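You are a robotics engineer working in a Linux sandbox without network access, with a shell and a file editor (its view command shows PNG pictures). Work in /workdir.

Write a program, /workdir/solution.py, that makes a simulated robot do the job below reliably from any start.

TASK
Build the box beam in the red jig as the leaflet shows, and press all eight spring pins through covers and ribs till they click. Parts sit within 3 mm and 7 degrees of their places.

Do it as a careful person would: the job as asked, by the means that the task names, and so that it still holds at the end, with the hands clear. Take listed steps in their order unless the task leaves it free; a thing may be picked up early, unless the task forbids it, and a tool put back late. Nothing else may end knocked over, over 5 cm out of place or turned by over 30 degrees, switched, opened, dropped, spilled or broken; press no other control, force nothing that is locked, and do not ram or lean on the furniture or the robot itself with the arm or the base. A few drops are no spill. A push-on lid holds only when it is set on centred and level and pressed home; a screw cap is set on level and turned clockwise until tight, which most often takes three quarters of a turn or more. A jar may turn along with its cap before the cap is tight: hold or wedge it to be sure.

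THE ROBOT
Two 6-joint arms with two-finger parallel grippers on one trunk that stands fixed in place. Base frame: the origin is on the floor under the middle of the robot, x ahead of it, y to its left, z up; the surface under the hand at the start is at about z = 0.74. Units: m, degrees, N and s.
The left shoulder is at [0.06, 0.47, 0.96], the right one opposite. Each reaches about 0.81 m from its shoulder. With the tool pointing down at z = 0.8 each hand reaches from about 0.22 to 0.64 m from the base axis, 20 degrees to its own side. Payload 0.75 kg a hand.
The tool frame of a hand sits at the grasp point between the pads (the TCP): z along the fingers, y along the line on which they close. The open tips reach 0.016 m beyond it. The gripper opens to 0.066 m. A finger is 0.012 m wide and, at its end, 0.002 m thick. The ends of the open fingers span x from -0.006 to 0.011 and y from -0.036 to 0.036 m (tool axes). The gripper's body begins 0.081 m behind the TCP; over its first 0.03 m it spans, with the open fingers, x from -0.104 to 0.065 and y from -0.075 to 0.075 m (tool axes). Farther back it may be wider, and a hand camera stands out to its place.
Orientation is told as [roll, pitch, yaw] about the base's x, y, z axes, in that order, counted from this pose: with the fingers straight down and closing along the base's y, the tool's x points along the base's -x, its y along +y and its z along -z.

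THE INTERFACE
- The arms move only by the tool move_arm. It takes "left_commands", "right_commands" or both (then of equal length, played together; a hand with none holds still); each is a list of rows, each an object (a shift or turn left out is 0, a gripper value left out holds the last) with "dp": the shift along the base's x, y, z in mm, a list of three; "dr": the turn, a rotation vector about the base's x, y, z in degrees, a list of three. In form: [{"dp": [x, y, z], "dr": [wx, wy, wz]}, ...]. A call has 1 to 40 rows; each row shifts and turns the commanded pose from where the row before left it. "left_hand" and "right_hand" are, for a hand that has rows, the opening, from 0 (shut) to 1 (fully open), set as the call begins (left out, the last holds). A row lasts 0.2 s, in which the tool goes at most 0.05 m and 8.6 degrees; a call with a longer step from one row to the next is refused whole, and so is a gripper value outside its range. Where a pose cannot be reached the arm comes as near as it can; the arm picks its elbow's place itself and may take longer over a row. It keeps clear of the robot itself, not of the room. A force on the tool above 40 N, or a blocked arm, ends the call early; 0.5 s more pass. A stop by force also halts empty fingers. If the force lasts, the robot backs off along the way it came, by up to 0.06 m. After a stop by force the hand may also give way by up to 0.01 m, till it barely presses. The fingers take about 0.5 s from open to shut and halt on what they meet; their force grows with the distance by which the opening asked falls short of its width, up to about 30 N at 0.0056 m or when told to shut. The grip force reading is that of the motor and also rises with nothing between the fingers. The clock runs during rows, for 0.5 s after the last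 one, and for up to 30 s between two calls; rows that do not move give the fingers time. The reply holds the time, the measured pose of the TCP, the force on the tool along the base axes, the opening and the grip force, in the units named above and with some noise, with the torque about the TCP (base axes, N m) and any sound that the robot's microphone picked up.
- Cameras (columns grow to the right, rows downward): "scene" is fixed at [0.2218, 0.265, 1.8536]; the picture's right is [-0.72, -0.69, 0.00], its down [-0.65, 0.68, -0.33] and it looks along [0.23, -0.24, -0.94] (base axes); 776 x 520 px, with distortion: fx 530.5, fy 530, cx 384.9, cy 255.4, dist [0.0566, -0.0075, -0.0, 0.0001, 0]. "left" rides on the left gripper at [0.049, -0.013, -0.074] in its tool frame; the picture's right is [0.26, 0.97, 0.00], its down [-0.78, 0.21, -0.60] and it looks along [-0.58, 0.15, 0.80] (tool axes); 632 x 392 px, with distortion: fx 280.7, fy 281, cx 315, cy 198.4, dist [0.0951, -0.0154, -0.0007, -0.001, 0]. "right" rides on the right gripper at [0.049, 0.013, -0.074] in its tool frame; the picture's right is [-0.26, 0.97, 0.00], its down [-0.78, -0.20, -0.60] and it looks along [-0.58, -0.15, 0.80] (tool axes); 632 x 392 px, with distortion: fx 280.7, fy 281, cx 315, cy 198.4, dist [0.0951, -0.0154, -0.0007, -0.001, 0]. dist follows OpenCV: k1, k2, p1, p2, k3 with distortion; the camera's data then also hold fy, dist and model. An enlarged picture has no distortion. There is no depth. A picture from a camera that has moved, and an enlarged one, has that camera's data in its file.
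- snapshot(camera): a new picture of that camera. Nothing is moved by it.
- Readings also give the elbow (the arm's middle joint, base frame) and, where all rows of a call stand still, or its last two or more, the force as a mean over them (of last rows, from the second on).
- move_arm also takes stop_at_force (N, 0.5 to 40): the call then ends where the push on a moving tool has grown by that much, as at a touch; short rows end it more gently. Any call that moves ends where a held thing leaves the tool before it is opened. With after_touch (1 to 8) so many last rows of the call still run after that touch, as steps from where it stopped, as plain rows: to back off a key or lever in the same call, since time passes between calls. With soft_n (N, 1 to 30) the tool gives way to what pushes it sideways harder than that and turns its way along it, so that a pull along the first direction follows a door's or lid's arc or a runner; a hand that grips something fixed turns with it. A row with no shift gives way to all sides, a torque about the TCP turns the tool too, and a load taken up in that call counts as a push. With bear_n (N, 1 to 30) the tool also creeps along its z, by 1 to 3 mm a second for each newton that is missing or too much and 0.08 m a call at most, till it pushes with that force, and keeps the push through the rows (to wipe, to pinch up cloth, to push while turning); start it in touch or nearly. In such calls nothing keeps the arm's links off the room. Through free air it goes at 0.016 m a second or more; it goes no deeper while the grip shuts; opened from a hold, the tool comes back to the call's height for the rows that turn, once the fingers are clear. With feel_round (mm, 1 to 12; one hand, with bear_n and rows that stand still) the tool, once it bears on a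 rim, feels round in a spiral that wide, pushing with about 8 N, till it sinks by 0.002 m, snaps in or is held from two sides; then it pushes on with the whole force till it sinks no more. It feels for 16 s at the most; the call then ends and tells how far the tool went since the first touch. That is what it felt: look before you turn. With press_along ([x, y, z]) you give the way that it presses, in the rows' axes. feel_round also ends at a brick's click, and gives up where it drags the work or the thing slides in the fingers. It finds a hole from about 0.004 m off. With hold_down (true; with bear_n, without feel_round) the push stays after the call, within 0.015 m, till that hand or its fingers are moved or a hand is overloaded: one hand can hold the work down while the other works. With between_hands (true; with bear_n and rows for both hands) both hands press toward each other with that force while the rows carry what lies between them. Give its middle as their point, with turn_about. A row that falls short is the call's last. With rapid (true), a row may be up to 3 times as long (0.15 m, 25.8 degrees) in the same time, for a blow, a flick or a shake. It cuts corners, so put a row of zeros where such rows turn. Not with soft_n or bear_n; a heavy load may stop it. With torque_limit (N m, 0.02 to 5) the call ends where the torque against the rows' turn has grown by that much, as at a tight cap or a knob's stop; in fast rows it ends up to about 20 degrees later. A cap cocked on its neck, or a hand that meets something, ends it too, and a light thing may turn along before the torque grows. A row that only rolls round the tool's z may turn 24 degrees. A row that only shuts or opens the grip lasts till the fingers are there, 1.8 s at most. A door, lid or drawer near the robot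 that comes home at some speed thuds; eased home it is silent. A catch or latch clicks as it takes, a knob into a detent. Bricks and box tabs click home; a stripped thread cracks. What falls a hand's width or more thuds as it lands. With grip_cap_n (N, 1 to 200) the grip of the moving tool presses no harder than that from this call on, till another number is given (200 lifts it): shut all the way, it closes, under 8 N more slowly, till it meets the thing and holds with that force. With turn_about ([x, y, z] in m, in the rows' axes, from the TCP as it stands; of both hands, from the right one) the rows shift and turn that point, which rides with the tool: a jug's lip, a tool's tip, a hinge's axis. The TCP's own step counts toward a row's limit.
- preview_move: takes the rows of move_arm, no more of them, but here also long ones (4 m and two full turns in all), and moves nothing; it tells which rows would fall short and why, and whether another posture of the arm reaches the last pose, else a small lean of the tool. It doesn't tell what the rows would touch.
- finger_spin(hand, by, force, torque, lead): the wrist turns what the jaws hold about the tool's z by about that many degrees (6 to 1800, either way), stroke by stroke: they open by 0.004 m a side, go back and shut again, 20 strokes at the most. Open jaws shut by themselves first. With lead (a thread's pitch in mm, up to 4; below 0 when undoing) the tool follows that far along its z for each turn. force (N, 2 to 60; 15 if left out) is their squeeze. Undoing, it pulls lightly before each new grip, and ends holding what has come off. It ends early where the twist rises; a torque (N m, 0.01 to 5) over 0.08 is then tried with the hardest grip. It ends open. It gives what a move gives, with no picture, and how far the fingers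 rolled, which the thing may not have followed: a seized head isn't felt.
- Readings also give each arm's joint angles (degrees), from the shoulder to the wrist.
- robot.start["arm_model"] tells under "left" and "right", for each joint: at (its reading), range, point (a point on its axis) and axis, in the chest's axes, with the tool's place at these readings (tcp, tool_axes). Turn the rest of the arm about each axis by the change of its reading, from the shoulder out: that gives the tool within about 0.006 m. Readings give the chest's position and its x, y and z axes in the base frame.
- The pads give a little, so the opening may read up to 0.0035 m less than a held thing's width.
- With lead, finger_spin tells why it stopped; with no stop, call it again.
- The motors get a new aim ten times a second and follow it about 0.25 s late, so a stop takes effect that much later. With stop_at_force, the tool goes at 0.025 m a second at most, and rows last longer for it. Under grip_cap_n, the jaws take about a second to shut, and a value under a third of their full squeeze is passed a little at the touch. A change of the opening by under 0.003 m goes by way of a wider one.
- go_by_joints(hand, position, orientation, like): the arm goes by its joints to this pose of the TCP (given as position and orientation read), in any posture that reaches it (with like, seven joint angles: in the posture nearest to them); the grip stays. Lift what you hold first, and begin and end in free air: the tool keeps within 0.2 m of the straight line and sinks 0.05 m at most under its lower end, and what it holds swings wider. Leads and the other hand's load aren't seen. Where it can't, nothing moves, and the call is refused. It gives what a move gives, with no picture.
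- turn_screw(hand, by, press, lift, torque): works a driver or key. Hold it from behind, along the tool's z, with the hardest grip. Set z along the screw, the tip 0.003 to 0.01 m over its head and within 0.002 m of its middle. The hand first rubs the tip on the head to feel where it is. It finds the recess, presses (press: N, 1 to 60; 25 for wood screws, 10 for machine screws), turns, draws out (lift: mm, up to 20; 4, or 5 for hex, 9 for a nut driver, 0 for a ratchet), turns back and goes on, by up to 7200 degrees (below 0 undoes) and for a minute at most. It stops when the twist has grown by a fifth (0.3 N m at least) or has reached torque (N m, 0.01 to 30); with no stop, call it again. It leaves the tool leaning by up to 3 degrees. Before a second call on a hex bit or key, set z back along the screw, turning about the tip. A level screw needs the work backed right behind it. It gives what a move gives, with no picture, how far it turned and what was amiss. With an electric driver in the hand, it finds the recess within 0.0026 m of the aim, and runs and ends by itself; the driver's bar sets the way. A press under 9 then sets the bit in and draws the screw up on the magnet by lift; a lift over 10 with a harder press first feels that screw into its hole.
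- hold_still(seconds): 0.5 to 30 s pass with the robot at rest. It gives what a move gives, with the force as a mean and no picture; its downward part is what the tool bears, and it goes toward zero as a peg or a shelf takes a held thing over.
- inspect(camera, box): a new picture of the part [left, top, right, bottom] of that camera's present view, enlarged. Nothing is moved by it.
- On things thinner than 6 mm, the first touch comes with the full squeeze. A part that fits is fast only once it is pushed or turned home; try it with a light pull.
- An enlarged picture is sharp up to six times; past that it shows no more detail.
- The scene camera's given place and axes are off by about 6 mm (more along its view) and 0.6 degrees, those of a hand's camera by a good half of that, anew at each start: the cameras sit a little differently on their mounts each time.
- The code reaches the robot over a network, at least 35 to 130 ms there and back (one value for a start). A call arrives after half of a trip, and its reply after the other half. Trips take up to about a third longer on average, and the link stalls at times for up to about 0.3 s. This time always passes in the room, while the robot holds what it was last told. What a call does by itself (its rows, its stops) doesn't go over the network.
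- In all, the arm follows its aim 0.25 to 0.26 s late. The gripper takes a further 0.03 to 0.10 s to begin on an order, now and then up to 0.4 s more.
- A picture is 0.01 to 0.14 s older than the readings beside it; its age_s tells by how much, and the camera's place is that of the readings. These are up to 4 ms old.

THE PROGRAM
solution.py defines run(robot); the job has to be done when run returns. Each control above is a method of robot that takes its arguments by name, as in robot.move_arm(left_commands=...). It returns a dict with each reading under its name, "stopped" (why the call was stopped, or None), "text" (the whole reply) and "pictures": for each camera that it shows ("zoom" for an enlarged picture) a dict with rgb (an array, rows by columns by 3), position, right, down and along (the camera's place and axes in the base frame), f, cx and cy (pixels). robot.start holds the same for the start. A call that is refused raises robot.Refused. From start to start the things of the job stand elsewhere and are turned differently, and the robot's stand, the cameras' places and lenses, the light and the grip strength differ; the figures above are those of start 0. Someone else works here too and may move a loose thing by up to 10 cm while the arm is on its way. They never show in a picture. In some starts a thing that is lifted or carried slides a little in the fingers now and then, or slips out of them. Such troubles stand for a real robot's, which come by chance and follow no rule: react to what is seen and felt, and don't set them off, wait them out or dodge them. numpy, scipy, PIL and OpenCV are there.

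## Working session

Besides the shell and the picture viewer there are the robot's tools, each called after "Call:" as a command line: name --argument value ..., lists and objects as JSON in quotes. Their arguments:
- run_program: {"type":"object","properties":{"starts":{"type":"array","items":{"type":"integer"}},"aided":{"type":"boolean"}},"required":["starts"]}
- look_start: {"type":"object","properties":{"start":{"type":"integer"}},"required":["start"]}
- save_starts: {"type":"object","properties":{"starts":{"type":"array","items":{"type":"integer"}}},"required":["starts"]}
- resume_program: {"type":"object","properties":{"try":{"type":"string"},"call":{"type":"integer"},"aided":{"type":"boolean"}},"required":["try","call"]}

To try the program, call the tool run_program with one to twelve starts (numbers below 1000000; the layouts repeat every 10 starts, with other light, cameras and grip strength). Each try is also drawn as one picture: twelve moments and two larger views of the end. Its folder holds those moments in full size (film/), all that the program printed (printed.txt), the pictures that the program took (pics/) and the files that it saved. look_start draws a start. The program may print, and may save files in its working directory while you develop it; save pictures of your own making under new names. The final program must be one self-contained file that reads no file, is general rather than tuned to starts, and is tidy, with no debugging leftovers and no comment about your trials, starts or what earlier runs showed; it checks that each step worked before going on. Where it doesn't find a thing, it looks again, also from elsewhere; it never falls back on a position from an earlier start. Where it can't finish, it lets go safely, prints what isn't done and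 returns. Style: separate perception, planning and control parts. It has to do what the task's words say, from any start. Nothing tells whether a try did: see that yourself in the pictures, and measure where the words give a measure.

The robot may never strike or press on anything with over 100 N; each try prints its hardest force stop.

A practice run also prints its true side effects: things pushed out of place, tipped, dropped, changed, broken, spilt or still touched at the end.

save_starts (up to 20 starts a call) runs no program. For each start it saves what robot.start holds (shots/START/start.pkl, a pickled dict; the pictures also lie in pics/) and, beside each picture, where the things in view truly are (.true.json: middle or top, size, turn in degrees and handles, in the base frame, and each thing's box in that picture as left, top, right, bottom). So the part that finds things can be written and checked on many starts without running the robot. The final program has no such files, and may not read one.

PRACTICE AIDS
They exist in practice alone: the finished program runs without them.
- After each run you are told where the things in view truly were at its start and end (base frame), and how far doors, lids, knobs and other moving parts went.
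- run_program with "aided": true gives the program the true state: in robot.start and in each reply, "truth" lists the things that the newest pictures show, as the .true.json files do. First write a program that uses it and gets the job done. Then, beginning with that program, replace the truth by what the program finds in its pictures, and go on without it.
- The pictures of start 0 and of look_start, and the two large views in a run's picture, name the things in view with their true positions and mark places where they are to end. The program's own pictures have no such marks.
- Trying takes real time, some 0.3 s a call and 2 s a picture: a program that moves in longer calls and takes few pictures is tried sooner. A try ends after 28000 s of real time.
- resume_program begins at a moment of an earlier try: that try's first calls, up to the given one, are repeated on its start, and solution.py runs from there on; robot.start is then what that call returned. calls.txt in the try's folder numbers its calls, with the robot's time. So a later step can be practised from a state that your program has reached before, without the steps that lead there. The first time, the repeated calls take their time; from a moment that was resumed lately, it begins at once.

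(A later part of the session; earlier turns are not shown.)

```bash
cd /workdir; cat src/e_planning.py
```

```text
# ======================================================================================
# PLANNING: room for the hand, grasps, and ways from a part's place to its goal
# ======================================================================================

FULL_OPENING = 66.0
PLATFORM = box_shape((-200, -620, 700), (190, 620, 835))
FREE_HEIGHT = TABLE + 100
HOVER = 35.0


@functools.lru_cache(maxsize=None)
def hand_shape(opening, side):
    """The room that a hand takes, in the tool's frame; all but the fingers have some to spare."""
    shape, half = Shape(), opening / 2
    sections = [(16, -3, 8, 0, 2.2), (-34, -19, 19, 3, 21), (-45, -22, 27, 3, 23), (-76, -27, 27, 3, 26)]
    for sign in (1, -1):
        rings = [[(x, sign * (half + y), z) for x, y in rectangle(*sides)] for z, *sides in sections]
        shape.solids += [np.vstack(rings[:2]), np.vstack(rings[1:])]
    camera = -13 if side == "left" else 13
    for low, high in (((-32, -78, -110), (27, 78, -73)), ((-118, -28, -143), (-55, 28, -87)),
                      ((20, camera - 17, -100), (68, camera + 17, -66)), ((-58, -36, -235), (40, 36, -106))):
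        shape.solid(rectangle(low[0], high[0], low[1], high[1]), 2, low[2], high[2])
    return shape


def depth_in(planes, points):
    """The least distance of the points from the convex solids; below zero inside."""
    if not len(planes) or not len(points):
        return np.inf
    return float((planes[..., :3] @ points.T.astype(np.float32) + planes[..., 3:]).max(1).min())


class Room:
    """What a hand may run into above the table: some shapes, each a (shape, pose)."""

    def __init__(self, things):
        self.things = [(shape, at, inverse(at), carry(at, shape.corners())) for shape, at in things]
        self.low = np.array([corners.min(0) for *_, corners in self.things]).reshape(-1, 3)
        self.high = np.array([corners.max(0) for *_, corners in self.things]).reshape(-1, 3)

    def clearance(self, shape, at, enough=8.0):
        """How far a shape stays from everything, up to enough."""
        solids = [carry(at, solid) for solid in shape.solids]
        corners, back = np.vstack(solids), inverse(at)
        low, high = (np.array([extreme(solid, 0) for solid in solids]) for extreme in (np.min, np.max))
        meets = ((low[:, None] < self.high + enough) & (high[:, None] > self.low - enough)).all(2)
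        least = enough
        for index in np.flatnonzero(meets.any(0)):
            other, there, from_there, _ = self.things[index]
            least = min(least, depth_in(other.planes(), carry(from_there, corners)),
                        depth_in(shape.planes()[meets[:, index]], carry(back @ there, other.ridges())))
        return least


def raised(model, tool, points, height):
    """The tool lifted till these points of it are at that height, and drawn in as far as the reach asks."""
    tool = shifted(tool, max(height - carry(tool, points)[:, 2].min(), 0) * Z)
    inward = -model.outward(tool)
    for _ in range(40):
        if model.joints(tool)[2] > model.linkage.crook + 19:
            break
        tool = shifted(tool, 4 * inward)
    return tool


def stand_off(model, tool, carried, room, back=40.0):
    """The tool drawn back along its fingers, and lifted till all that it carries is clear: a place to look from."""
    tool = shifted(tool, -back * tool[:3, 2])
    for _ in range(20):
        tool = raised(model, shifted(tool, 5 * Z), np.zeros((1, 3)), 0)
        if all(room.clearance(shape, tool @ at, 15) >= 15 for shape, at in carried):
            break
    return tool


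def straight(model, start, end, near):
    steps = int(np.linalg.norm(gap(start, end)) / 30) + 1
    return [model.joints(nudged(start, gap(start, end) * k / steps), near) for k in range(1, steps + 1)]


def plan_path(model, q, goal, carried, room):
    """Joint angles that lead up, over the things and down to the goal. Carried: the (shape, pose) on the tool."""
    points = np.vstack([carry(at, shape.corners()) for shape, at in carried])
    start, end = model.tool(q), model.joints(goal)
    trials = []
    for height, draw in itertools.product((0, 30, 70, 130), (0, 60, 140)):
        ups = [raised(model, tool, points, FREE_HEIGHT + height) for tool in (start, goal)]
        ins = [shifted(up, draw * unit((model.linkage.shoulder - up[:3, 3]) * [1, 1, 0])) for up in ups]
        first, last = model.joints(ins[0], q), model.joints(ins[1], end)
        between = [model.tool(step) for step in np.linspace(first, last, int(np.abs(last - first).max() / 12) + 3)]
        least = min(min(carry(tool, points)[:, 2].min() - FREE_HEIGHT + 20 for tool in between),
                    min(room.clearance(shape, tool @ at, 25) - 15 for tool in between[1:-1] for shape, at in carried))
        path = straight(model, start, ups[0], q) + [first, last, model.joints(ups[1], end)]
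        trials.append((least, path + straight(model, ups[1], goal, end)))
        if least > 9:
            break
    return max(trials, key=lambda trial: trial[0])[1]


def paced(path, top=38.0, gain=9.0):
    """Samples of a path of joint angles, one a row, that gather speed gently and slow down for corners; then a rest."""
    legs = np.diff(path, axis=0) * [10, 10, 9, 5, 5, 5]
    lengths = np.linalg.norm(legs, axis=1) + 1e-6
    marks, real = np.r_[0, np.cumsum(lengths)], np.flatnonzero(lengths > 0.5)
    bends = np.linalg.norm(np.diff(legs[real] / lengths[real, None], axis=0), axis=1)
    corners, limits = np.r_[0, marks[real[1:]], marks[-1]], gain / np.r_[2, np.maximum(bends, gain / top), 2]
    along, speed = [0.0], 0.0
    while along[-1] < marks[-1]:
        speed = min(top, speed + gain, np.sqrt(limits ** 2 + 2 * gain * np.abs(corners - along[-1] - speed / 2)).min())
        along.append(along[-1] + speed)
    along = np.r_[along[1:], along[-1]] * marks[-1] / along[-1]
    return np.column_stack([np.interp(along, marks, angles) for angles in path.T])


def viewpoint(model, target, distance, tilt, swing, roll, high=0.0):
    """A tool pose whose camera faces the target, or has it high in its picture, over the fingers.

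    The tool tilts away from the shoulder, is swung aside, and is rolled.
    """
    away = target - model.linkage.shoulder
    rotation = about_z(np.degrees(np.arctan2(away[1], away[0])) + swing) @ about_y(-tilt) @ POINTING_DOWN @ about_z(roll)
    camera = pose(rotation=rotation) @ inverse(model.fingers)
    tool = pose(target - distance * unit(camera[:3, 2] - high * camera[:3, 1]) - camera[:3, 3], rotation)
    return raised(model, tool, hand_shape(FULL_OPENING, model.side).corners(), FREE_HEIGHT)


def side_view(model, target, holder, room):
    """A tool pose whose camera sees what the other hand holds from as nearly along its closing line as can be."""
    choices = []
    for distance, tilt, swing, roll in itertools.product((240, 300, 380), (15, 30, 45, 60, 75), (-40, -20, 0, 20, 40), (-150, 150)):
        tool = viewpoint(model, target, distance, tilt, swing, roll, 0.3)
        camera = tool @ inverse(model.fingers)
        sight = target - camera[:3, 3]
        if angle_between(sight, camera[:3, 2] - 0.3 * camera[:3, 1]) < 12 and sight[2] < -0.3 * distance:
            cost = model.strain(model.joints(tool)) + distance / 200 + 5 * (1 - abs(unit(sight) @ holder[:3, 1]))
            choices.append((cost, len(choices), tool))
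    hand = hand_shape(FULL_OPENING, model.side)
    return next((tool for cost, _, tool in sorted(choices) if cost < 9 and room.clearance(hand, tool, 40) >= 40), None)


class Grasp:
    """A pinch of a part: the tool's pose in the part's frame, the pinched point and the width between the pads.

    A grasp that isn't fine only serves to move the part to another place on the table.
    """

    def __init__(self, tool, point, width, cost=0.0, fine=True):
        self.tool, self.point, self.width, self.cost, self.fine = tool, np.array(point, float), width, cost, fine


TILTS = (0, 15, -15, 25, -25, 32, -32, 37, -37, 42, -42, 47, -47, 52, -52, 58, -58)


def fan(points, closing, up, width, floor, fine=True):
    """Pinches at some (point, cost), from above and tilted about the closing line, with the camera on either side.

    The fingers pass the point as far as they can while their lowest corner sinks no more than floor below it.
    """
    grasps = []
    for (point, cost), tilt, flip in itertools.product(points, TILTS, (1, -1)):
        toward, slope = -turn(tilt * closing) @ up, np.radians(abs(tilt))
        across = np.cross(flip * closing, toward)
        depth = min((floor - 5.5 * np.sin(slope)) / np.cos(slope), 8.0)
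        tool = pose(point + (depth - 16) * toward - 2.5 * across, np.c_[across, flip * closing, toward])
        grasps.append(Grasp(tool, point, width, cost, fine))
    return grasps


GRASPS = {
    CHANNEL: fan([((x, 0, 30), (x / 10) ** 2) for x in (0, 10, -10, 18, -18)], Y, Z, 54, 12),
    RIB: fan([((0, y, 34), (y / 14) ** 2) for y in (0, 8, -8, 15, -15)], X, Z, 18, 9)
    + fan([((-8, 0, 34), 3)], Y, Z, 60, 9, fine=False),
    BAFFLE: fan([((0, y, z), (y / 25) ** 2 + (z < 55) * 0.2) for y in (0, 10, -10, 19, -19) for z in (57, 46)], X, Z, 2, 8),
    COVER: fan([((x, 0, 11), (x / 28) ** 2) for x in (0, 15, -15, 30, -30, 45, -45)], Y, Z, 15, 7),
    PIN: fan([((0, 0, 29), 0), ((0, 0, 23), 0.3)], Y, -X, 12, 5.4)
    + fan([((0, 0, 22.5), 5)], Z, -X, 45, 4.4, fine=False),
}
SPARES = (20, 12, 7)
SKEWS = {RIB: (15, 30), COVER: (12, 24, 36), PIN: (12, 24, 36, 48, 58)}


class Reach:
    """What each grasp of a part costs one arm at each of some poses. Crowding is looked into only when asked.

    With skews there is one pose, and the hand comes turned about the upright by each of these angles;
    the closing fingers then turn the part square.
    """

    def __init__(self, model, kind, grasps, poses, room, spares, rise=HOVER, skews=(0,), held=False):
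        self.model, self.kind, self.grasps, self.room, self.spares, self.held = model, kind, grasps, room, spares, held
        self.poses, self.skews = np.repeat(poses, len(skews), 0), np.tile(skews, len(poses))
        self.tools = self.poses[:, None] @ np.array([grasp.tool for grasp in grasps])
        pivots = carry(poses[0], [grasp.point for grasp in grasps])
        for place in np.flatnonzero(self.skews):
            self.tools[place] = [pose(pivot, about_z(self.skews[place])) @ shifted(tool, -pivot)
                                 for pivot, tool in zip(pivots, self.tools[place])]
        lifted = self.tools.copy()
        lifted[..., 2, 3] += rise
        self.cost = (model.strain(model.joints(self.tools)) + model.strain(model.joints(lifted))) / 2
        self.cost += ((self.skews != 0) + (self.skews / 22) ** 2)[:, None]
        self.cost += (np.maximum(np.degrees(np.arccos(-self.tools[..., 2, 2].clip(-1, 1))) - 52, 0) / 8) ** 2
        corners = hand_shape(grasps[0].width, model.side).corners()
        self.cost[(self.tools[..., 2, :3] @ corners.T).min(-1) + self.tools[..., 2, 3] < TABLE - 2 - 3 * held] = np.inf
        self.own = np.array([grasp.cost for grasp in grasps])
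        self.openings = {}

    def only_fine(self):
        return np.where([grasp.fine for grasp in self.grasps], 0, np.inf)

    def check(self, place, index):
        """Adds the cost of crowding and picks the opening; tells whether that had been done before."""
        if (place, index) in self.openings:
            return True
        own, tool, choices = Room([(self.kind.shape, self.poses[place])] * (not self.held)), self.tools[place, index], []
        for rank, spare in enumerate(self.spares if not self.skews[place] else (26, 38, 54)):
            opening = min(self.grasps[index].width + spare, FULL_OPENING)
            hand, least = hand_shape(opening, self.model.side), 5.0
            for rise in (0, 10, 24):
                least = min(least, self.room.clearance(hand, shifted(tool, rise * Z), 5.0))
                if least < 0.2 or own.clearance(hand, shifted(tool, rise * Z), 3.0) < (3 if self.skews[place] else 0.8):
                    break
            else:
                choices.append((0.3 * rank + ((5 - least) / 3) ** 2, opening))
                if least >= 5:
                    break
        if choices and self.skews[place]:
            squared = tool @ inverse(self.grasps[index].tool)
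            choices = choices if self.room.clearance(self.kind.shape, squared, 1.0) > 0 else []
        crowding, self.openings[place, index] = min(choices, default=(np.inf, None))
        self.cost[place, index] += crowding
        return False

    def check_best(self, index):
        return self.check(self.cost[:, index].argmin(), index)


class Move:
    """One carry of a part: who takes it and how, and where it goes: to its goal, onto the table, or to the other hand."""

    def __init__(self, cost, source, index, destination, final=False, taker=None):
        place = source.cost[:, index].argmin()
        self.cost, self.side, self.grasp = cost, source.model.side, source.grasps[index]
        self.skew, self.taking_cost = source.skews[place], source.cost[place, index]
        self.approach = inverse(source.poses[place]) @ source.tools[place, index]
        self.opening, self.destination, self.final, self.taker = source.openings[place, index], destination, final, taker

    def rank(self):
        return self.cost - 2.5 * self.final

    def still_fits(self, model, kind, at, room):
        """Whether the grasp is about as good with the part in this pose; the opening is picked anew."""
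        reach = Reach(model, kind, [self.grasp], [at], room, SPARES, skews=(self.skew,))
        reach.check(0, 0)
        self.opening = reach.openings[0, 0]
        return reach.cost[0, 0] < self.taking_cost + 2.5


def direct_move(source, goal):
    while True:
        total = source.cost.min(0) + goal.cost.min(0) + source.own + source.only_fine()
        total += np.where(source.skews[source.cost.argmin(0)] != 0, 3, 0)
        index = total.argmin()
        if not np.isfinite(total[index]):
            return None
        if source.check_best(index) and goal.check_best(index):
            return Move(total[index], source, index, goal.poses[goal.cost[:, index].argmin()], final=True)


def staged_move(source, put, take, goal, spot_costs, limit):
    """Sets the part down where an arm can take it again in a grasp that suits the goal."""
    while True:
        taking, ending = source.cost.min(0) + source.own / 2, goal.cost.min(0) + goal.own + goal.only_fine()
        first, second = taking + put.cost, take.cost + ending
        total = first.min(1) + second.min(1) + spot_costs
        spot = total.argmin()
        if not total[spot] < limit:
            return None
        one, two = first[spot].argmin(), second[spot].argmin()
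        if source.check_best(one) and goal.check_best(two) and put.check(spot, one) and take.check(spot, two):
            return Move(total[spot], source, one, put.poses[spot])


def handed_move(source, give, take, goal, limit):
    """Holds the part out so that the other hand can take it in a grasp that suits the goal."""
    meeting = np.full((len(give.grasps), len(take.grasps)), np.inf)
    for giving, taking in zip(give.cost, take.cost):
        meeting = np.minimum(meeting, giving[:, None] + taking)
    meeting[give.tools[0, :, :3, 2] @ take.tools[0, :, :3, 2].T > 0.3] = np.inf
    tried = set()
    while True:
        total = meeting + (source.cost.min(0) + source.own / 2)[:, None] + goal.cost.min(0) + goal.own + goal.only_fine()
        one, two = np.unravel_index(total.argmin(), total.shape)
        if not total[one, two] < limit:
            return None
        if not (source.check_best(one) and goal.check_best(two)):
            continue
        spot = (give.cost[:, one] + take.cost[:, two]).argmin()
        opening = min(take.grasps[two].width + 16, FULL_OPENING)
        if (one, two) in tried:
            taking = Reach(take.model, take.kind, [take.grasps[two]], [take.poses[spot]], take.room, (16,))
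            taking.openings[0, 0] = opening
            return Move(total[one, two], source, one, give.poses[spot], taker=Move(0, taking, 0, None))
        giver = Room([(hand_shape(min(give.grasps[one].width + 16, FULL_OPENING), give.model.side), give.tools[spot, one])])
        hand = hand_shape(opening, take.model.side)
        least = min(giver.clearance(hand, shifted(take.tools[spot, two], rise * Z), 12) for rise in (0, 15, -15, 35, -35))
        meeting[one, two] += ((12 - least) / 6) ** 2 if least > 5 else np.inf
        tried.add((one, two))


def table_spots(kind, room, table_edge):
    """Poses in which a part can be set down on free table, and a cost for being near other things."""
    radius = np.linalg.norm(carry(kind.rests[0], kind.shape.corners())[:, :2], axis=1).max()
    places = np.array([(x, y) for x in np.arange(table_edge + radius + 15, 520, 22) for y in range(-396, 397, 22)])
    free = np.full(len(places), 200.0)
    for shape, _, _, corners in room.things:
        if shape is not PLATFORM:
            outline = cv2.convexHull(corners[:, :2].astype(np.float32))
            free = np.minimum(free, [-cv2.pointPolygonTest(outline, tuple(place), True) for place in places])
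    costs = (np.maximum(radius + 45 - free, 0) / 30) ** 2 + (places[:, 0] < table_edge + radius + 30) * 0.2
    chosen = []
    for k in np.argsort(costs + np.abs(places[:, 1]) / 300):
        if free[k] > 0.7 * radius + 12 and all(np.linalg.norm(places[k] - places[j]) > 30 for j in chosen):
            chosen.append(k)
    spots = [(level_pose((*places[k], TABLE), yaw) @ kind.rests[0], costs[k], free[k] > radius + 10)
             for k in chosen[:36] for yaw in range(0, 360 // len(kind.twins), 18)]
    spots = [(at, cost) for at, cost, roomy in spots if roomy or room.clearance(kind.shape, at, 10) >= 10]
    return [at for at, _ in spots], np.array([cost for _, cost in spots])


class Goal:
    """A part's place in the beam: the poses that fill it, and how far above them the part first meets the rest."""

    def __init__(self, kind, in_channel, rise):
        self.kind, self.in_channel, self.rise = kind, in_channel, rise

    def poses(self, channel):
        turns = [level_pose((0, 0, 0), yaw) for yaw in range(0, 360, 12)] if self.kind is PIN else self.kind.twins
        return [channel @ self.in_channel @ twin for twin in turns]


class Planner:
    """Finds the first carry of the cheapest way that takes a part to its goal."""

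    def __init__(self, models, goal, channel, room, table_edge, later_room=None):
        self.models, self.goal, self.kind, self.room, self.table_edge = models, goal, goal.kind, room, table_edge
        self.poses, self.later_room = goal.poses(channel), later_room or room
        self.ends = [self.end(model, GRASPS[self.kind]) for model in models]

    def end(self, model, grasps, held=False):
        return Reach(model, self.kind, grasps, self.poses, self.later_room, (4,), self.goal.rise + 12, held=held)

    def sources(self, at):
        skews = [0] + [sign * skew for skew in SKEWS.get(self.kind, ()) for sign in (1, -1)]
        sources = [Reach(model, self.kind, GRASPS[self.kind], [at], self.room, SPARES, skews=skews) for model in self.models]
        for source in sources * (self.kind is CHANNEL):
            loads = [source.model.linkage.loads(q, self.kind.weight)[1] for q in source.model.joints(source.tools[0])]
            source.cost += (np.maximum(np.array(loads) + 0.6 - SHOULDER_STRENGTH, 0) / 0.6) ** 2
        return sources

    def from_table(self, at, direct=True):
        sources = self.sources(at)
        return self.best(sources, list(filter(None, map(direct_move, sources, self.ends))) if direct else [])

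    def from_hand(self, model, grasp, direct=True):
        source = Reach(model, self.kind, [grasp], self.poses[:1], self.room, (4,), held=True)
        source.cost[:], source.openings[0, 0] = 0, None
        move = direct and direct_move(source, self.end(model, [grasp], held=True))
        return move if move and move.cost < 8 else self.best([source], [move] if move else [])

    def best(self, sources, moves):
        def limit():
            return min([move.rank() for move in moves], default=60)

        if limit() > 0.3:
            if self.kind is BAFFLE:
                poses = [pose((x, y, 890), about_z(yaw)) for x in (330, 400) for y in (-60, 0, 60) for yaw in range(0, 360, 30)]
                room, later_room = Room([]), Room([])
            else:
                room, later_room = self.room, self.later_room
                poses, costs = table_spots(self.kind, later_room, self.table_edge)
            ends = [(Reach(end.model, self.kind, end.grasps, poses, later_room, (20,)), end)
                    for end in self.ends if poses and np.isfinite(end.cost).any()]
            for source in sources:
                if not (ends and np.isfinite(source.cost).any()):
                    continue
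                put = Reach(source.model, self.kind, source.grasps, poses, room, (20,), held=source.held)
                for take, end in ends:
                    if self.kind is not BAFFLE:
                        moves += filter(None, [staged_move(source, put, take, end, costs, limit())])
                    elif take.model is not source.model:
                        moves += filter(None, [handed_move(source, put, take, end, limit())])
        return min(moves, key=Move.rank, default=None)
```

```bash
cd /workdir; cat src/g_cell.py src/h_skills.py
```

```text
# ======================================================================================
# CONTROL: what is known of the table, and how the robot looks for it
# ======================================================================================

SURVEYED = np.array([200, -680]), np.array([900, 680])


class Thing:
    """A thing on the bench. It is loose on the table, held, set in the beam, fixed, or lost."""

    def __init__(self, kind, at, state="loose"):
        self.kind, self.at, self.state = kind, at, state
        self.in_hand, self.grasp, self.failures = None, None, 0

    def lies(self):
        return self.state not in ("held", "lost")

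    def slip_doubt(self, tool, slide, swing, side):
        """Doubt about a held part, which may slide and swing between the pads, but only a little across them."""
        lever = -(tool @ self.in_hand)[:3, :3] @ self.grasp.point
        return doubt((slide, side / 3 + 0.1, slide), (side, swing, side), tool, lever)


class Bench:
    """The two arms, the cameras, and the things that they have found."""

    def __init__(self, robot):
        self.robot = robot
        self.arms = [Arm(robot, "left"), Arm(robot, "right")]
        self.things, self.table_edge = [], 290.0
        self.scene = View(robot.start["pictures"]["scene"])

    def of(self, kind, state=None):
        return [thing for thing in self.things if thing.kind is kind and state in (None, thing.state)]

    def shapes(self, *left_out):
        return [(thing.kind.shape, thing.at) for thing in self.things if thing not in left_out and thing.lies()]

    def room(self, *left_out):
        return Room(self.shapes(*left_out) + [(PLATFORM, np.eye(4))])

    def summon(self, side):
        """The arm of that side, once the other is out of its way."""
        for arm in self.arms:
            if arm.side != side:
                arm.park(self.room())
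        return self.arms[side == "right"]

    def recognise(self, view, thing):
        """Takes a loose thing's pose from a hand's picture; tells whether it was there."""
        kind, screens = thing.kind, self.shapes(thing)
        guesses = [thing.at]
        if kind is PIN:
            guesses.append(lay_pin(view.camera[:3, 3], thing.at @ pose((0, 0, 51), turn(180 * X)), screens))
        elif kind is RIB:
            guesses.append(nudged(thing.at, np.r_[0, 0, 0, 180 * Z]))
        fit = max((fit_shape([view], kind.shape, guess, resting_doubt(kind, guess, 4, 7), screens) for guess in guesses),
                  key=lambda fit: fit.merit)
        if fit.holds():
            thing.at = kind.tidy(fit.at)
        return fit.holds()

    def seen_place(self, view, place, *left_out):
        """Where a pose in the beam lies for this picture's arm, going by the jig and by what is built."""
        parts = [(thing.kind.shape, inverse(place) @ thing.at) for thing in self.things
                 if (thing.kind is JIG or thing.state == "set") and thing.kind is not PIN and thing not in left_out]
        screens = [(thing.kind.shape, thing.at) for thing in self.things
                   if thing.state in ("held", "loose") or thing.state == "set" and thing.kind is PIN or thing in left_out]
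        fit = fit_shape([view], joined(parts), place, doubt(1.5, 0.3), screens)
        return fit.at if fit.holds() else place

    def scene_views(self, low, high):
        """Enlarged pictures of the scene camera that cover a patch of the table."""
        grid = np.stack(np.meshgrid(*(np.arange(a, b, 20.0) for a, b in zip(low, high)), [TABLE]), -1).reshape(-1, 3)
        pixels = self.scene.project(grid)
        pixels = pixels[self.scene.shows(pixels)]
        distance = np.linalg.norm(np.median(grid, axis=0) - self.scene.camera[:3, 3])
        size = self.scene.size * min(0.8 * self.scene.f / distance, 1.0)
        views = []
        while len(pixels):
            corner = np.clip(pixels[pixels[:, 0].argmin()] - 20, 0, None)
            corner[1] = pixels[pixels[:, 0] < corner[0] + size[0] - 20, 1].min() - 20
            corner = np.clip(corner, 0, self.scene.size - size)
            box = np.r_[corner, corner + size].astype(int).tolist()
            views.append(View(self.robot.inspect(camera="scene", box=box)["pictures"]["zoom"], self.scene.camera))
            inner = np.where(corner > 0, corner + 8, -1), np.where(corner + size < self.scene.size - 1, corner + size - 8, 1e4)
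            pixels = pixels[~((pixels > inner[0]) & (pixels < inner[1])).all(1)]
        return views

    def calibrate(self, jig):
        """Each hand looks at the jig and at its own fingers from several sides. Gives the jig's true pose."""
        calibration = Calibration([arm.model for arm in self.arms], jig)
        for arm in self.arms:
            outward = 1 if arm.side == "left" else -1
            for tilt, swing, roll, opening in ((5, 0, 0, 66), (25, -40, -60, 50), (35, 0, -140, 66),
                                               (45, 25, 120, 36), (20, 45, 70, 66), (30, -35, 160, 50)):
                target = calibration.jig()[:3, 3] + 50 * outward * Y
                tool = viewpoint(arm.model, target, 230, tilt, outward * swing, outward * roll)
                arm.travel(tool, self.room(), opening)
                view = arm.look()
                camera, view.camera, view.screens = view.camera, np.eye(4), []
                fit = fit_shape([view], fingers_shape(arm.width), arm.model.told_fingers, doubt(4.5, 0.35))
                if fit.support > 0.5:
                    calibration.see_fingers(arm.model, fit)
                view.camera, view.screens = arm.model.camera(arm.q), [(fingers_shape(arm.width), arm.tool)]
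                fit = fit_shape([view], JIG.shape, calibration.jig(), calibration.expected_doubt(arm.model, arm.q), tries=10)
                if fit.support > 0.5:
                    calibration.see_jig(arm.model, arm.q, inverse(view.camera) @ fit.at, fit.spread)
            arm.park(self.room())
        return calibration.jig()

    def take_stock(self):
        """Finds the jig, calibrates arms and scene camera on it, and finds everything else."""
        for arm in self.arms:
            arm.park(self.room())
        views = self.scene_views(*SURVEYED)
        top = top_view(views, *SURVEYED, 0.8)
        masks = colour_masks(top)
        self.add_leaflet(top, masks)
        fits = find_resting(top, masks["red"] & ~self.covered(top), JIG)
        if not fits:
            raise Setback("the jig is not to be seen")
        seen = fit_shape([top], JIG.shape, fits[0].at, doubt((8, 8, 12), (0.1, 0.1, 1))).at
        jig = self.calibrate(fits[0].at)
        self.scene.camera = shifted(self.scene.camera, (TABLE - seen[2, 3]) * Z)
        self.scene.camera = jig @ inverse(level_pose((*seen[:2, 3], TABLE), yaw_of(seen))) @ self.scene.camera
        for view in views:
            view.camera = self.scene.camera
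        self.things = []
        self.first_survey(top_view(views, *SURVEYED, 0.8), jig)

    def add_leaflet(self, top, masks):
        leaflet = find_leaflet(top, masks)
        if leaflet is not None:
            self.things.append(Thing(LEAFLET, leaflet, "fixed"))

    def covered(self, view, *kinds):
        """The pixels that known things of these kinds take up; with none named, all but the jig, which others may lie on."""
        taken = np.zeros(view.seen.shape, bool)
        for thing in self.things:
            if (thing.kind in kinds if kinds else thing.kind is not JIG) and thing.lies():
                rim = 1 if thing.state == "loose" else 7
                taken |= cv2.dilate(silhouette(view, thing.kind.shape, thing.at), np.ones((rim, rim))) > 0
        return taken

    def first_survey(self, top, jig):
        masks = colour_masks(top)
        self.table_edge = find_table_edge(top)
        self.add_leaflet(top, masks)
        self.things.append(Thing(JIG, jig, "fixed"))
        for fit in find_resting(top, masks["white"] & ~self.covered(top), PIN_STAND)[:1]:
            self.things.append(Thing(PIN_STAND, fit.at, "fixed"))
        for fit in find_resting(top, masks["plain"] & ~self.covered(top), FULL_RACK)[:1]:
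            self.things += [Thing(RACK, fit.at, "fixed")] + [Thing(BAFFLE, fit.at @ slot) for slot in RACK_SLOTS]
        for kind in (CHANNEL, RIB, BAFFLE, COVER, PIN):
            self.things += [Thing(kind, np.eye(4), "lost") for _ in range(kind.count - len(self.of(kind)))]
        self.find_lost(top, masks)

    def find_lost(self, view, masks):
        """Gives the lost things the places at which the picture shows things of their kind."""
        for kind in (CHANNEL, RIB, BAFFLE, COVER, PIN):
            for rests in (kind.rests[:1], kind.rests[1:]):
                if not (rests and self.of(kind, "lost")):
                    continue
                mask = masks[kind.colour] & ~(self.covered(view, LEAFLET, PIN) if kind is PIN else self.covered(view))
                for fit in find_resting(view, mask, kind, rests, self.shapes()):
                    lost = self.of(kind, "lost")
                    if lost and fit.merit > (0.38 if kind is PIN else 0.52):
                        thing = min(lost, key=lambda thing: np.linalg.norm(kind.middle(thing.at) - kind.middle(fit.at)))
                        thing.at, thing.state = kind.tidy(fit.at), "loose"

    def survey(self):
        """Finds the loose things anew, but for the baffles, which stand nearly edge-on to the scene camera."""
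        for arm in self.arms:
            arm.park(self.room())
        top = top_view(self.scene_views(*SURVEYED), *SURVEYED, 0.8)
        for thing in self.things:
            if thing.state == "loose" and thing.kind is not BAFFLE:
                thing.state = "lost"
        self.find_lost(top, colour_masks(top))


# ======================================================================================
# CONTROL: handling the parts
# ======================================================================================


class Hands:
    """Picks parts up, passes them on, sets them down and builds them in. A step that fails raises a Setback."""

    def __init__(self, bench):
        self.bench = bench

    def pick_up(self, thing, move):
        """Takes a loose part. Leaves it if a close look shows that the planned grasp won't do."""
        bench, arm = self.bench, self.bench.summon(move.side)
        lookout = stand_off(arm.model, shifted(thing.at @ move.approach, 10 * Z), arm.carried(move.opening), bench.room())
        arm.travel(lookout, bench.room(), move.opening)
        before = thing.at
        if not bench.recognise(arm.look(), thing):
            raise Setback(f"the {thing.kind.name} is not where it was")
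        if np.linalg.norm(gap(before, thing.at)[3:]) > 30 or not move.still_fits(arm.model, thing.kind, thing.at, bench.room(thing)):
            return
        tool, tips = thing.at @ move.approach, np.array([2.5, 0, 16])
        arm.glide(shifted(tool, HOVER * Z), shifted(tool, 11 * Z), opening=move.opening)
        arm.lower(tool, tips, (4, 0), 3, f"the fingers don't get down beside the {thing.kind.name}")
        self.close_on(arm, thing, move.grasp)
        arm.glide(shifted(arm.tool, HOVER * Z))
        self.check_hold(arm, arm.look())

    def close_on(self, arm, thing, grasp):
        """Shuts the fingers on a part, which turns and shifts it to lie square between them."""
        opening, in_hand = arm.opening, inverse(arm.tool) @ thing.at
        arm.grip(0)
        width = arm.width
        if not -4 < width - grasp.width < 3:
            arm.grip(opening)
            raise Setback(f"the fingers shut to {width:.0f} mm on the {thing.kind.name}")
        closing, pinched = in_hand[:3, :3] @ grasp.tool[:3, 1], carry(in_hand, grasp.point)
        square = turn(unit(np.cross(closing, Y)) * angle_between(closing, Y))
        thing.in_hand = pose(pinched * [1, 0, 1], square) @ shifted(in_hand, -pinched)
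        arm.load, thing.state, thing.grasp = thing, "held", grasp

    def check_hold(self, arm, view):
        """Sees how the part sits in the fingers now."""
        thing = arm.load
        guess = arm.tool @ thing.in_hand
        best = None
        for slide, swing, side in ((0.6, 0.8, 0.6), (3, 6, 2), (8, 25, 4)):
            fit = fit_shape([view], thing.kind.shape, guess, thing.slip_doubt(arm.tool, slide, swing, side))
            best = fit if best is None or fit.merit > best.merit + 0.04 and fit.differs_from(best) else best
            if slide > 1 and best.merit > 0.5:
                break
        if not best.holds():
            raise Setback(f"the {thing.kind.name} is not seen in the fingers")
        thing.at, thing.in_hand = best.at, inverse(arm.tool) @ best.at

    def back_off(self, arm):
        """After a setback: lifts the hand clear and sees whether it still holds its part."""
        if arm.astray:
            arm.send([shifted(arm.command, 45 * Z)])
            arm.anchor()
        else:
            arm.glide(raised(arm.model, arm.tool, np.zeros((1, 3)), arm.tool[2, 3] + 40))
        if arm.load:
            try:
                self.check_hold(arm, arm.look())
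            except Setback:
                arm.load.state, arm.load = "lost", None

    def held_grasp(self, arm):
        thing = arm.load
        return Grasp(inverse(thing.in_hand), thing.grasp.point, thing.grasp.width, 0, thing.grasp.fine)

    def let_go(self, arm, state):
        """Opens the fingers as far as there is room, and lifts the hand off the part."""
        thing, room = arm.load, self.bench.room()
        thing.at, thing.state, arm.load = arm.tool @ thing.in_hand, state, None
        openings = [min(thing.grasp.width + spare, FULL_OPENING) for spare in SPARES + (4,)]
        arm.grip(next((opening for opening in openings if all(
            room.clearance(hand_shape(opening, arm.side), shifted(arm.tool, rise * Z), 2) > 1.5 for rise in (0, 10, 24))), openings[-1]))
        above = shifted(arm.tool, HOVER * Z)
        arm.glide(above, stand_off(arm.model, above, arm.carried(), self.bench.room(), 25))

    def set_down(self, arm, destination):
        """Puts the held part on the table."""
        thing = arm.load
        arm.travel(shifted(destination @ inverse(thing.in_hand), HOVER * Z), self.bench.room())
        self.check_hold(arm, arm.look())
        tool, point = destination @ inverse(thing.in_hand), thing.kind.middle(thing.in_hand)
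        arm.glide(shifted(tool, 22 * Z), shifted(tool, 9 * Z))
        arm.step_to(tool, point, 3)
        arm.step_to(tool, point, -1, free=False)
        self.let_go(arm, "loose")
        thing.at = shifted(destination, (thing.kind.middle(thing.at) - thing.kind.middle(destination)) * [1, 1, 0])

    def hand_over(self, giver, move):
        """Holds the part out; the other hand looks at it, comes along its fingers and takes it."""
        bench, thing, taker = self.bench, giver.load, self.bench.arms[move.taker.side == "right"]
        giver.travel(move.destination @ inverse(thing.in_hand), bench.room())
        self.check_hold(giver, giver.look())
        offered = [(shape, giver.tool @ at) for shape, at in giver.carried()]
        tool = thing.at @ move.taker.approach
        taker.travel(shifted(tool, -90 * tool[:3, 2]), Room(bench.shapes() + offered), move.taker.opening)
        taker.glide(shifted(tool, -45 * tool[:3, 2]))
        fit = fit_shape([taker.look()], thing.kind.shape, thing.at, doubt(3, 1), [(fingers_shape(giver.width), giver.tool)])
        if fit.support < 0.35:
            raise Setback(f"the {taker.side} hand doesn't see the {thing.kind.name} that is held out")
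        tool = fit.at @ move.taker.approach
        taker.glide(shifted(tool, -25 * tool[:3, 2]), tool)
        taker.nudge(taker.miss(tool, 16 * Z))
        opening = thing.grasp.width + 16
        thing.at = fit.at
        self.close_on(taker, thing, move.taker.grasp)
        giver.load = None
        giver.grip(opening)
        giver.glide(shifted(giver.tool, -90 * giver.tool[:3, 2]))
        giver.park(Room(bench.shapes() + [(shape, taker.tool @ at) for shape, at in taker.carried()]))
        self.check_hold(taker, taker.look())

    def look_across(self, holder, destination):
        """The other hand looks at a part that is held over its place, from a side that the holder's camera lacks."""
        bench, thing, other = self.bench, holder.load, self.bench.arms[holder.side == "left"]
        room = Room(bench.shapes() + [(PLATFORM, np.eye(4))] + [(shape, holder.tool @ at) for shape, at in holder.carried()])
        tool = side_view(other.model, thing.kind.middle(thing.at), holder.tool, room)
        if tool is None:
            return
        other.travel(tool, room, FULL_OPENING)
        view = other.look()
        correction = destination @ inverse(bench.seen_place(view, destination))
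        close = other.look(view.box_round(thing.kind.shape, thing.at, 3))
        close.camera = correction @ close.camera
        spread = thing.slip_doubt(holder.tool, 4, 8, 1.5) + doubt(0.8, 0.3)
        fit = fit_shape([close], thing.kind.shape, thing.at, spread, [(fingers_shape(holder.width), holder.tool)])
        other.park(room)
        if fit.holds():
            thing.at, thing.in_hand = fit.at, inverse(holder.tool) @ fit.at

    def aim_at(self, arm, destination):
        """Looks at the held part and at the beam; gives the part's place as this arm has to aim at it."""
        view = arm.look()
        self.check_hold(arm, view)
        return self.bench.seen_place(view, destination)

    def build_in(self, arm, goal, destination):
        bench, thing = self.bench, arm.load
        above = shifted(destination @ inverse(thing.in_hand), (goal.rise + 10) * Z)
        arm.travel(stand_off(arm.model, above, arm.carried(), bench.room(), 25), bench.room())
        before, place = thing.in_hand, self.aim_at(arm, destination)
        if thing.kind is BAFFLE:
            self.look_across(arm, destination)
            place = self.aim_at(arm, destination)
        if np.linalg.norm(gap(before, thing.in_hand)) > 6:
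            return False
        {COVER: self.slip_in, PIN: self.plug_in}.get(thing.kind, self.lower_in)(arm, goal, place, destination)
        self.let_go(arm, "set")
        self.check_set(arm, thing, destination)
        return True

    def lower_in(self, arm, goal, place, destination):
        """Lowers a channel, rib or baffle between its guides."""
        thing = arm.load
        arm.line_up(place @ inverse(thing.in_hand), thing.in_hand[:3, 3], goal.rise + 3, 1.0)
        tool, foot = self.aim_at(arm, destination) @ inverse(thing.in_hand), thing.in_hand[:3, 3]
        arm.lower(tool, foot, [h for h in (36, 19, 8) if h < goal.rise], 4, f"the {thing.kind.name} is held up")
        arm.lower(tool, foot, [0], 8, f"the {thing.kind.name} is held up")

    def slip_in(self, arm, goal, place, destination):
        """A cover has no lead-in. It goes in askew and leans on the middle baffle, then on the near wall."""
        thing = arm.load
        inward = destination[:3, 0] * np.sign((self.bench.of(JIG)[0].at - destination)[:3, 3] @ destination[:3, 0])
        near = destination[:3, 1] * -np.sign(destination[0, 1])

        def askew(along, aside, pitch, roll):
            step = np.r_[along * inward + aside * near, np.cross(Z, pitch * inward + roll * near)]
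            return nudged(place, step) @ inverse(thing.in_hand)

        arm.line_up(askew(-3, -2, 5, 6), thing.in_hand[:3, 3], 41, 1.5)
        place, foot = self.aim_at(arm, destination), thing.in_hand[:3, 3]
        arm.lower(askew(-3, -2, 5, 6), foot, (34, 28), 3, "the cover doesn't get past the middle baffle")
        arm.lower(askew(0.8, -2, 5, 6), foot, (26, 18), 3, "the cover doesn't get past the end baffle")
        arm.glide(shifted(askew(0, -2, 0, 6), 13 * Z), free=False)
        place, foot = self.aim_at(arm, destination), thing.in_hand[:3, 3]
        arm.lower(askew(0, -2, 0, 6), foot, (10, 6), 2, "the cover doesn't get past the near wall")
        arm.lower(askew(0, 3, 0, 6), foot, (4.5, 2.5), 3, "the cover doesn't get down on the ribs")

    def plug_in(self, arm, goal, place, destination):
        thing = arm.load
        arm.line_up(place @ inverse(thing.in_hand), thing.in_hand[:3, 3], goal.rise + 4, 0.8)
        tool, tip = self.aim_at(arm, destination) @ inverse(thing.in_hand), thing.in_hand[:3, 3]
        arm.lower(tool, tip, (8, 4, 0), 3, "the pin doesn't find its hole")
        for force in (3, 6, 10, 14, 18, 23):
            arm.press(force)
            print("   press", force, -arm.miss(tool, tip), arm.reading("ft_force"))
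            if "click" in arm.reply["text"]:
                break
        arm.press(0)

    def check_set(self, arm, thing, destination):
        view = arm.look()
        seen = self.bench.seen_place(view, destination, thing)
        view.camera = destination @ inverse(seen) @ view.camera
        fit = fit_shape([view], thing.kind.shape, destination, doubt(1.5, 2), self.bench.shapes(thing))
        thing.at = fit.at
        return fit
```

```bash
cd /workdir; cat src/i_job.py dev/tail.py dev/t2.py dev/show.sh dev/build.py dev/ed.py dev/mont.py dev/offline.py dev/ck.py dev/moves.py
```

```text
# ======================================================================================
# THE JOB
# ======================================================================================

GOALS = ([Goal(CHANNEL, np.eye(4), 13)]
         + [Goal(RIB, level_pose((x, 0, 2), yaw), 44) for x, yaw in ((33, 0), (95, 180), (-33, 180), (-95, 0))]
         + [Goal(BAFFLE, pose((x, 0, 2)), 44) for x in (128, 0, -128)]
         + [Goal(COVER, pose((x, 0, 40)), 28) for x in (64, -64)]
         + [Goal(PIN, pose((half * x, y, 35)), 7) for half in (1, -1) for x in (94, 34) for y in (-16.5, 16.5)])


class Job:
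    def __init__(self, robot):
        self.bench = Bench(robot)
        self.hands = Hands(self.bench)

    def channel(self):
        placed = self.bench.of(CHANNEL, "set")
        seat = shifted(self.bench.of(JIG)[0].at, 10 * Z)
        if not placed:
            return seat
        at = max((placed[0].at @ twin for twin in CHANNEL.twins), key=lambda at: at[:3, 0] @ seat[:3, 0])
        return level_pose((*at[:2, 3], seat[2, 3]), yaw_of(at))

    def planner(self, goal, thing):
        bench = self.bench
        return Planner([arm.model for arm in bench.arms], goal, self.channel(), bench.room(thing), bench.table_edge)

    def advance(self, goal):
        """Takes the next step toward a goal; tells whether that filled it."""
        bench, hands = self.bench, self.hands
        arm = next((arm for arm in bench.arms if arm.load), None)
        if arm is None:
            moves = [(self.planner(goal, thing).from_table(thing.at), thing) for thing in bench.of(goal.kind, "loose")]
            move, thing = min(((move, thing) for move, thing in moves if move), key=lambda pair: pair[0].rank())
            hands.pick_up(thing, move)
            return False
        move = self.planner(goal, arm.load).from_hand(arm.model, hands.held_grasp(arm))
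        if move.final:
            return hands.build_in(arm, goal, move.destination)
        if move.taker:
            hands.hand_over(arm, move)
        else:
            hands.set_down(arm, move.destination)
        return False

    def recover(self):
        for arm in self.bench.arms:
            if not arm.parked:
                self.hands.back_off(arm)
        if not any(arm.load for arm in self.bench.arms):
            self.bench.survey()

    def fill(self, goal):
        for _ in range(12):
            try:
                if self.advance(goal):
                    return True
            except Setback as setback:
                print(setback)
                self.recover()
        return False
# ---------------- development only ----------------
import pickle,time,traceback,sys,os,io
np.set_printoptions(precision=2,suppress=True,linewidth=170)
class Spy:
    def __init__(s,robot,n=0): s._r=robot; s.n=n; s.start=robot.start; s.Refused=robot.Refused; s.last=robot.start; s.truth=None
    def __getattr__(s,name):
        f=getattr(s._r,name)
        def call(**k):
            r=f(**k); s.n+=1; s.last=r if 'time' in r else s.last
            if r.get('truth'): s.truth=r['truth']
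            extra=[l for l in r['text'].splitlines() if 'stops so far' not in l and any(w in l.lower() for w in ('sound','click','thud','stop','short','felt','sank'))]
            if extra: print('   [%d] %s: %s'%(s.n,name,' / '.join(extra)[:400]))
            return r
        return call
G=globals(); SPY=[None]; QUIET=[True]; KEEP=[False]; VIEWS=[]
NAMED={k:v for k,v in G.items() if isinstance(v,(Kind,type))}
NAMED.update({k+'.shape':v.shape for k,v in list(NAMED.items()) if isinstance(v,Kind)}); NAMED.update({'goal%d'%i:g for i,g in enumerate(GOALS)})
IDS={id(v):k for k,v in NAMED.items()}
class P(pickle.Pickler):
    def persistent_id(s,o): return 'robot' if o is SPY[0] else IDS.get(id(o))
class U(pickle.Unpickler):
    def persistent_load(s,k): return SPY[0] if k=='robot' else NAMED[k]
def checkpoint(job,k):
    for a in job.bench.arms: a.reply={x:v for x,v in a.reply.items() if x!='pictures'}
    P(open('ck_%d.pkl'%SPY[0].n,'wb')).dump((job,k)); print('=== checkpoint call %d (goal %s) t=%.0f cpu=%.0f'%(SPY[0].n,k,SPY[0].last['time'],time.process_time()))
def overlay(view,items,scale=1,img=None):
    im=cv2.resize(view.rgb[:,:,::-1],None,fx=scale,fy=scale,interpolation=cv2.INTER_CUBIC).copy() if img is None else img
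    for shape,at,*rest in items:
        t=Trace(view,shape,at,rest[0] if rest else (),count=2000)
        if not len(t.points): continue
        px,n,_=t.linearise(at); off,st=t.match(px,n,1.5)
        for p,o,s in zip(px,off,st):
            c=(0,255,0) if s>0.3 and abs(o)<1.3 else (0,0,255)
            q=((p+0.5)*scale-0.5).round().astype(int); im[q[1],q[0]]=c
            if scale>1: im[q[1]:q[1]+2,q[0]:q[0]+2]=c
    return im
_fit=fit_shape; IM={}
def fit_shape(views,shape,guess,spread,screens=(),tries=6):
    fit=_fit(views,shape,guess,spread,screens,tries); who=sys._getframe(1).f_code.co_name
    if who=='<genexpr>' or who=='<listcomp>': who=sys._getframe(2).f_code.co_name
    if not QUIET[0] and who!='best_resting_fit':
        n=SPY[0].n; name=IDS.get(id(shape),'beam').split('.')[0]
        print('   [%d] %s %s sup %.2f/%.2f n %d d %s sd %s'%(n,who,name,fit.support,fit.firmness,fit.points,gap(guess,fit.at),np.sqrt(np.diag(fit.spread))))
        v=views[-1]; KEEP[0] and P(open('fits.pkl','ab')).dump((n,who,name,cv2.imencode('.png',v.rgb)[1],v.f,v.middle,v.camera,v.screens,shape,guess,spread,screens,fit.at))
        if views[0].size[0]<800:
            IM[n]=overlay(views[0],[(shape,fit.at,screens)],2,IM.get(n)); cv2.imwrite('v%03d.jpg'%n,IM[n],[1,88])
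            for m in [m for m in IM if m!=n]: del IM[m]
    return fit
def trace(cls,name,say):
    f=getattr(cls,name)
    def g(s,*a,**k):
        r=f(s,*a,**k)
        if not QUIET[0]: print(say(s,r,*a,**k))
        return r
    setattr(cls,name,g)
def before(cls,name,say):
    f=getattr(cls,name)
    def g(s,*a,**k):
        print(say(s,*a,**k)); return f(s,*a,**k)
    setattr(cls,name,g)
def tilt(t): return 't%.0f%s'%(angle_between(t[:3,2],-Z),'H' if t[2,0]>0 else 'L')
trace(Arm,'step_to',lambda s,r,goal,point,height,free=True,**k:'   [%d] step h%.1f off %s rot %s F %s'%(SPY[0].n,height,-s.miss(goal,point),gap(goal,s.tool)[3:].round(1),s.reading('ft_force')))
trace(Arm,'glide',lambda s,r,*t,**k:'   [%d] glide off %s'%(SPY[0].n,gap(t[-1],s.tool).round(1)))
trace(Arm,'grip',lambda s,r,o,**k:'   [%d] grip %s -> %.1f force %.1f'%(SPY[0].n,o,s.width,s.reading('grasp_force')))
before(Hands,'pick_up',lambda s,th,m:'PICK %s %s by %s %s o%s w%s sk%s cost %.1f final %s'%(th.kind.name,th.kind.middle(th.at).round(),m.side,tilt(th.at@m.approach),m.opening,m.grasp.width,m.skew,m.cost,m.final))
before(Hands,'set_down',lambda s,a,d:'SET DOWN %s %s'%(d[:3,3].round(),tilt(d@inverse(a.load.in_hand))))
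before(Hands,'hand_over',lambda s,a,m:'HAND OVER %s %s %s'%(m.destination[:3,3].round(),tilt(m.destination@inverse(a.load.in_hand)),tilt(m.destination@m.taker.approach)))
before(Hands,'build_in',lambda s,a,g,d:'BUILD IN %s %s by %s %s bend %.0f'%(g.kind.name,g.in_channel[:3,3],a.side,tilt(d@inverse(a.load.in_hand)),a.model.joints(d@inverse(a.load.in_hand))[2]-a.linkage.crook))
_send=Arm.send
def send(s,commands,*a,**k):
    q0,aim0,c0=s.q.copy(),s.aim.copy(),s.command.copy()
    try: return _send(s,commands,*a,**k)
    finally:
        pickle.dump(dict(n=SPY[0].n,side=s.side,who=sys._getframe(1).f_code.co_name,q0=q0,aim0=aim0,c0=c0,commands=np.array(commands),c1=s.command,aim=s.aim,q=s.q,payload=s.payload,astray=s.astray,free=sys._getframe(1).f_locals.get('free',True),
                         F=s.reading('ft_force'),M=s.reading('moment'),terms=s.slack.terms.copy(),raw=s.reading('joint angles')),open('moves.pkl','ab'))
Arm.send=send
def resumed(robot):
    """resume_program: the checkpoint is named in /workdir/dev/resume.txt"""
    if robot.start['time']<1: return None
    path=open('/workdir/dev/resume.txt').read().strip(); SPY[0].n=int(path.split('_')[-1][:-4])
    return U(open(path,'rb')).load()
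trace(Bench,'survey',lambda s,r:'SURVEY '+' '.join('%s%s%s'%(t.kind.name[:3],t.kind.middle(t.at).round().astype(int),'LOST' if t.state=='lost' else '') for t in s.things if t.state in('loose','lost')))
def run(robot):
    SPY[0]=spy=Spy(robot)
    try:
        job,k0=resumed(robot) or (None,0)
        if job is None:
            job=Job(spy); job.bench.take_stock(); checkpoint(job,0)
        QUIET[0]=False
        for k in range(k0,18):
            assert job.fill(GOALS[k]); checkpoint(job,k+1)
    except Exception: traceback.print_exc(file=sys.stdout)
    finally: print('\n'*3000)
#!/bin/bash
# show.sh [run prefix]: printed output of the newest (or given) run
cd /workdir/runs; d=${1:-$(ls -d [0-9]* | tail -1)}; for x in ${d%%_*}*; do echo "## $x"; grep -v '^$' $x/printed.txt | sed 's/  */ /g; s/\[ /[/g; s/ sd \[.*//' ; done
import sys,glob
parts=sorted(glob.glob('/workdir/src/*.py'))
s=''.join(open(p).read() for p in parts)
for tail in sys.argv[1:]: s+='\n\n'+open(tail).read()
open('/workdir/solution.py','w').write(s)
compile(s,'solution.py','exec'); print(len(s.splitlines()),'lines')
def sub(path, old, new, count=1):
    path='/workdir/'+path if not path.startswith('/') else path
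    s=open(path).read(); assert s.count(old)==count or (count==0 and old in s),(path,old,s.count(old)); open(path,'w').write(s.replace(old,new))
import sys,cv2,numpy as np,os
def montage(ims,cols,out='/tmp/m.png',size=None,labels=None):
    size=size or (ims[0].shape[1],ims[0].shape[0])
    ims=[cv2.resize(i,size,interpolation=cv2.INTER_AREA) if (i.shape[1],i.shape[0])!=size else i.copy() for i in ims]
    if labels:
        for i,l in zip(ims,labels): cv2.putText(i,str(l),(4,14),0,0.45,(0,255,255),1,cv2.LINE_AA)
    while len(ims)%cols: ims.append(np.zeros_like(ims[0]))
    cv2.imwrite(out,np.vstack([np.hstack(ims[i:i+cols]) for i in range(0,len(ims),cols)]))
if __name__=='__main__':
    cols=int(sys.argv[1]); out=sys.argv[2]; fs=sys.argv[3:]
    montage([cv2.imread(f) for f in fs],cols,out,labels=[os.path.basename(f) for f in fs])
from vis import *
def bench(k,run='016'):
    o=pickle.load(open(f'/workdir/runs/{run}_start{k}/log.pkl','rb'))
    class R: start=o['start']
    b=Bench(R)
    for a,e,f in zip(b.arms,o['errors'],o['fingers']): a.model.errors=e; a.model.fingers=f
    rgb,f,m,cam,seen=o['top']; top=View(dict(rgb=rgb,f=f,cx=m[0],cy=m[1]),cam); top.seen=seen
    b.first_survey(top,o['jig'])
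    return b,top,o
KINDS={k.name:k for k in (JIG,LEAFLET,RACK,PIN_STAND,CHANNEL,RIB,BAFFLE,COVER,PIN)}
def quick(k,run='016'):
    o=pickle.load(open(f'/workdir/runs/{run}_start{k}/log.pkl','rb'))
    class R: start=o['start']
    b=Bench(R)
    for a,e,f in zip(b.arms,o['errors'],o['fingers']): a.model.errors=e; a.model.fingers=f
    T,b.table_edge=pickle.load(open(f'/workdir/dev/things{k}.pkl','rb'))
    b.things=[Thing(KINDS[n],at,s) for n,at,s in T]
    return b
from vis import *
exec(open('/workdir/dev/tail.py').read())
SPY[0]=object()
def ck(path): return U(open('/workdir/runs/'+path,'rb')).load()[0]
def fits(run):
    f=open('/workdir/runs/%s/fits.pkl'%run,'rb'); out=[]
    while True:
        try: n,who,name,png,fo,mid,cam,scr,shape,guess,spread,screens,at=U(f).load()
        except EOFError: return out
        v=View(dict(f=fo,cx=mid[0],cy=mid[1],rgb=cv2.imdecode(png,1)),cam); v.screens=scr
        out.append(dict(n=n,who=who,name=name,view=v,shape=shape,guess=guess,spread=spread,screens=screens,at=at))
from ck import *
def moves(run):
    f=open('/workdir/runs/%s/moves.pkl'%run,'rb'); out=[]
    while True:
        try: out.append(pickle.load(f))
        except EOFError: return out
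```

Call:
resume_program --try "029_start1" --call 245 --aided true

```text
start 1: the program ran to its end; ended at 848 s after 207 calls; force stops 0; side effects: beam cover is still touched; picture: runs/031_start1/film.png
truly, at the start (base frame, m): notched channel middle [0.409, 0.086, 0.763], turned 93.0 degrees; flanged rib middle [0.609, 0.102, 0.759], turned -9.0 degrees; flanged rib middle [0.663, 0.263, 0.759], turned -86.0 degrees; flanged rib middle [0.638, 0.185, 0.759], turned -18.0 degrees; flanged rib middle [0.389, 0.315, 0.759], turned -66.0 degrees; baffle plate middle [0.545, 0.33, 0.779], turned -90.0 degrees; baffle plate middle [0.545, 0.29, 0.779], turned -90.0 degrees; baffle plate middle [0.545, 0.25, 0.779], turned -90.0 degrees; hat cover middle [0.674, -0.314, 0.748], turned 42.0 degrees; hat cover middle [0.626, -0.079, 0.748], turned 102.0 degrees; spring pin middle [0.398, -0.255, 0.746], turned -31.0 degrees; spring pin middle [0.325, -0.301, 0.746], turned 120.0 degrees; spring pin middle [0.523, -0.183, 0.746], turned -101.0 degrees; spring pin middle [0.277, -0.172, 0.746], turned 118.0 degrees; spring pin middle [0.321, -0.018, 0.746], turned 91.0 degrees; spring pin middle [0.436, -0.108, 0.746], turned 10.0 degrees
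truly, at the end (base frame, m): notched channel middle [0.505, 0.01, 0.773], turned 90.0 degrees; flanged rib middle [0.505, -0.085, 0.771], turned 90.0 degrees; flanged rib middle [0.505, 0.105, 0.771], turned -89.0 degrees; flanged rib middle [0.505, -0.022, 0.771], turned -90.0 degrees; flanged rib middle [0.505, 0.044, 0.771], turned 90.0 degrees; baffle plate middle [0.505, -0.118, 0.785], turned 90.0 degrees; baffle plate middle [0.505, 0.01, 0.785], turned -90.0 degrees; baffle plate middle [0.505, 0.138, 0.785], turned -90.0 degrees; hat cover middle [0.507, 0.076, 0.851], turned 90.0 degrees; hat cover middle [0.626, -0.079, 0.748], turned 102.0 degrees; spring pin middle [0.398, -0.255, 0.746], turned -31.0 degrees; spring pin middle [0.325, -0.301, 0.746], turned 120.0 degrees; spring pin middle [0.523, -0.183, 0.746], turned -101.0 degrees; spring pin middle [0.277, -0.172, 0.746], turned 118.0 degrees; spring pin middle [0.321, -0.018, 0.746], turned 91.0 degrees; spring pin middle [0.436, -0.108, 0.746], turned 10.0 degrees
```

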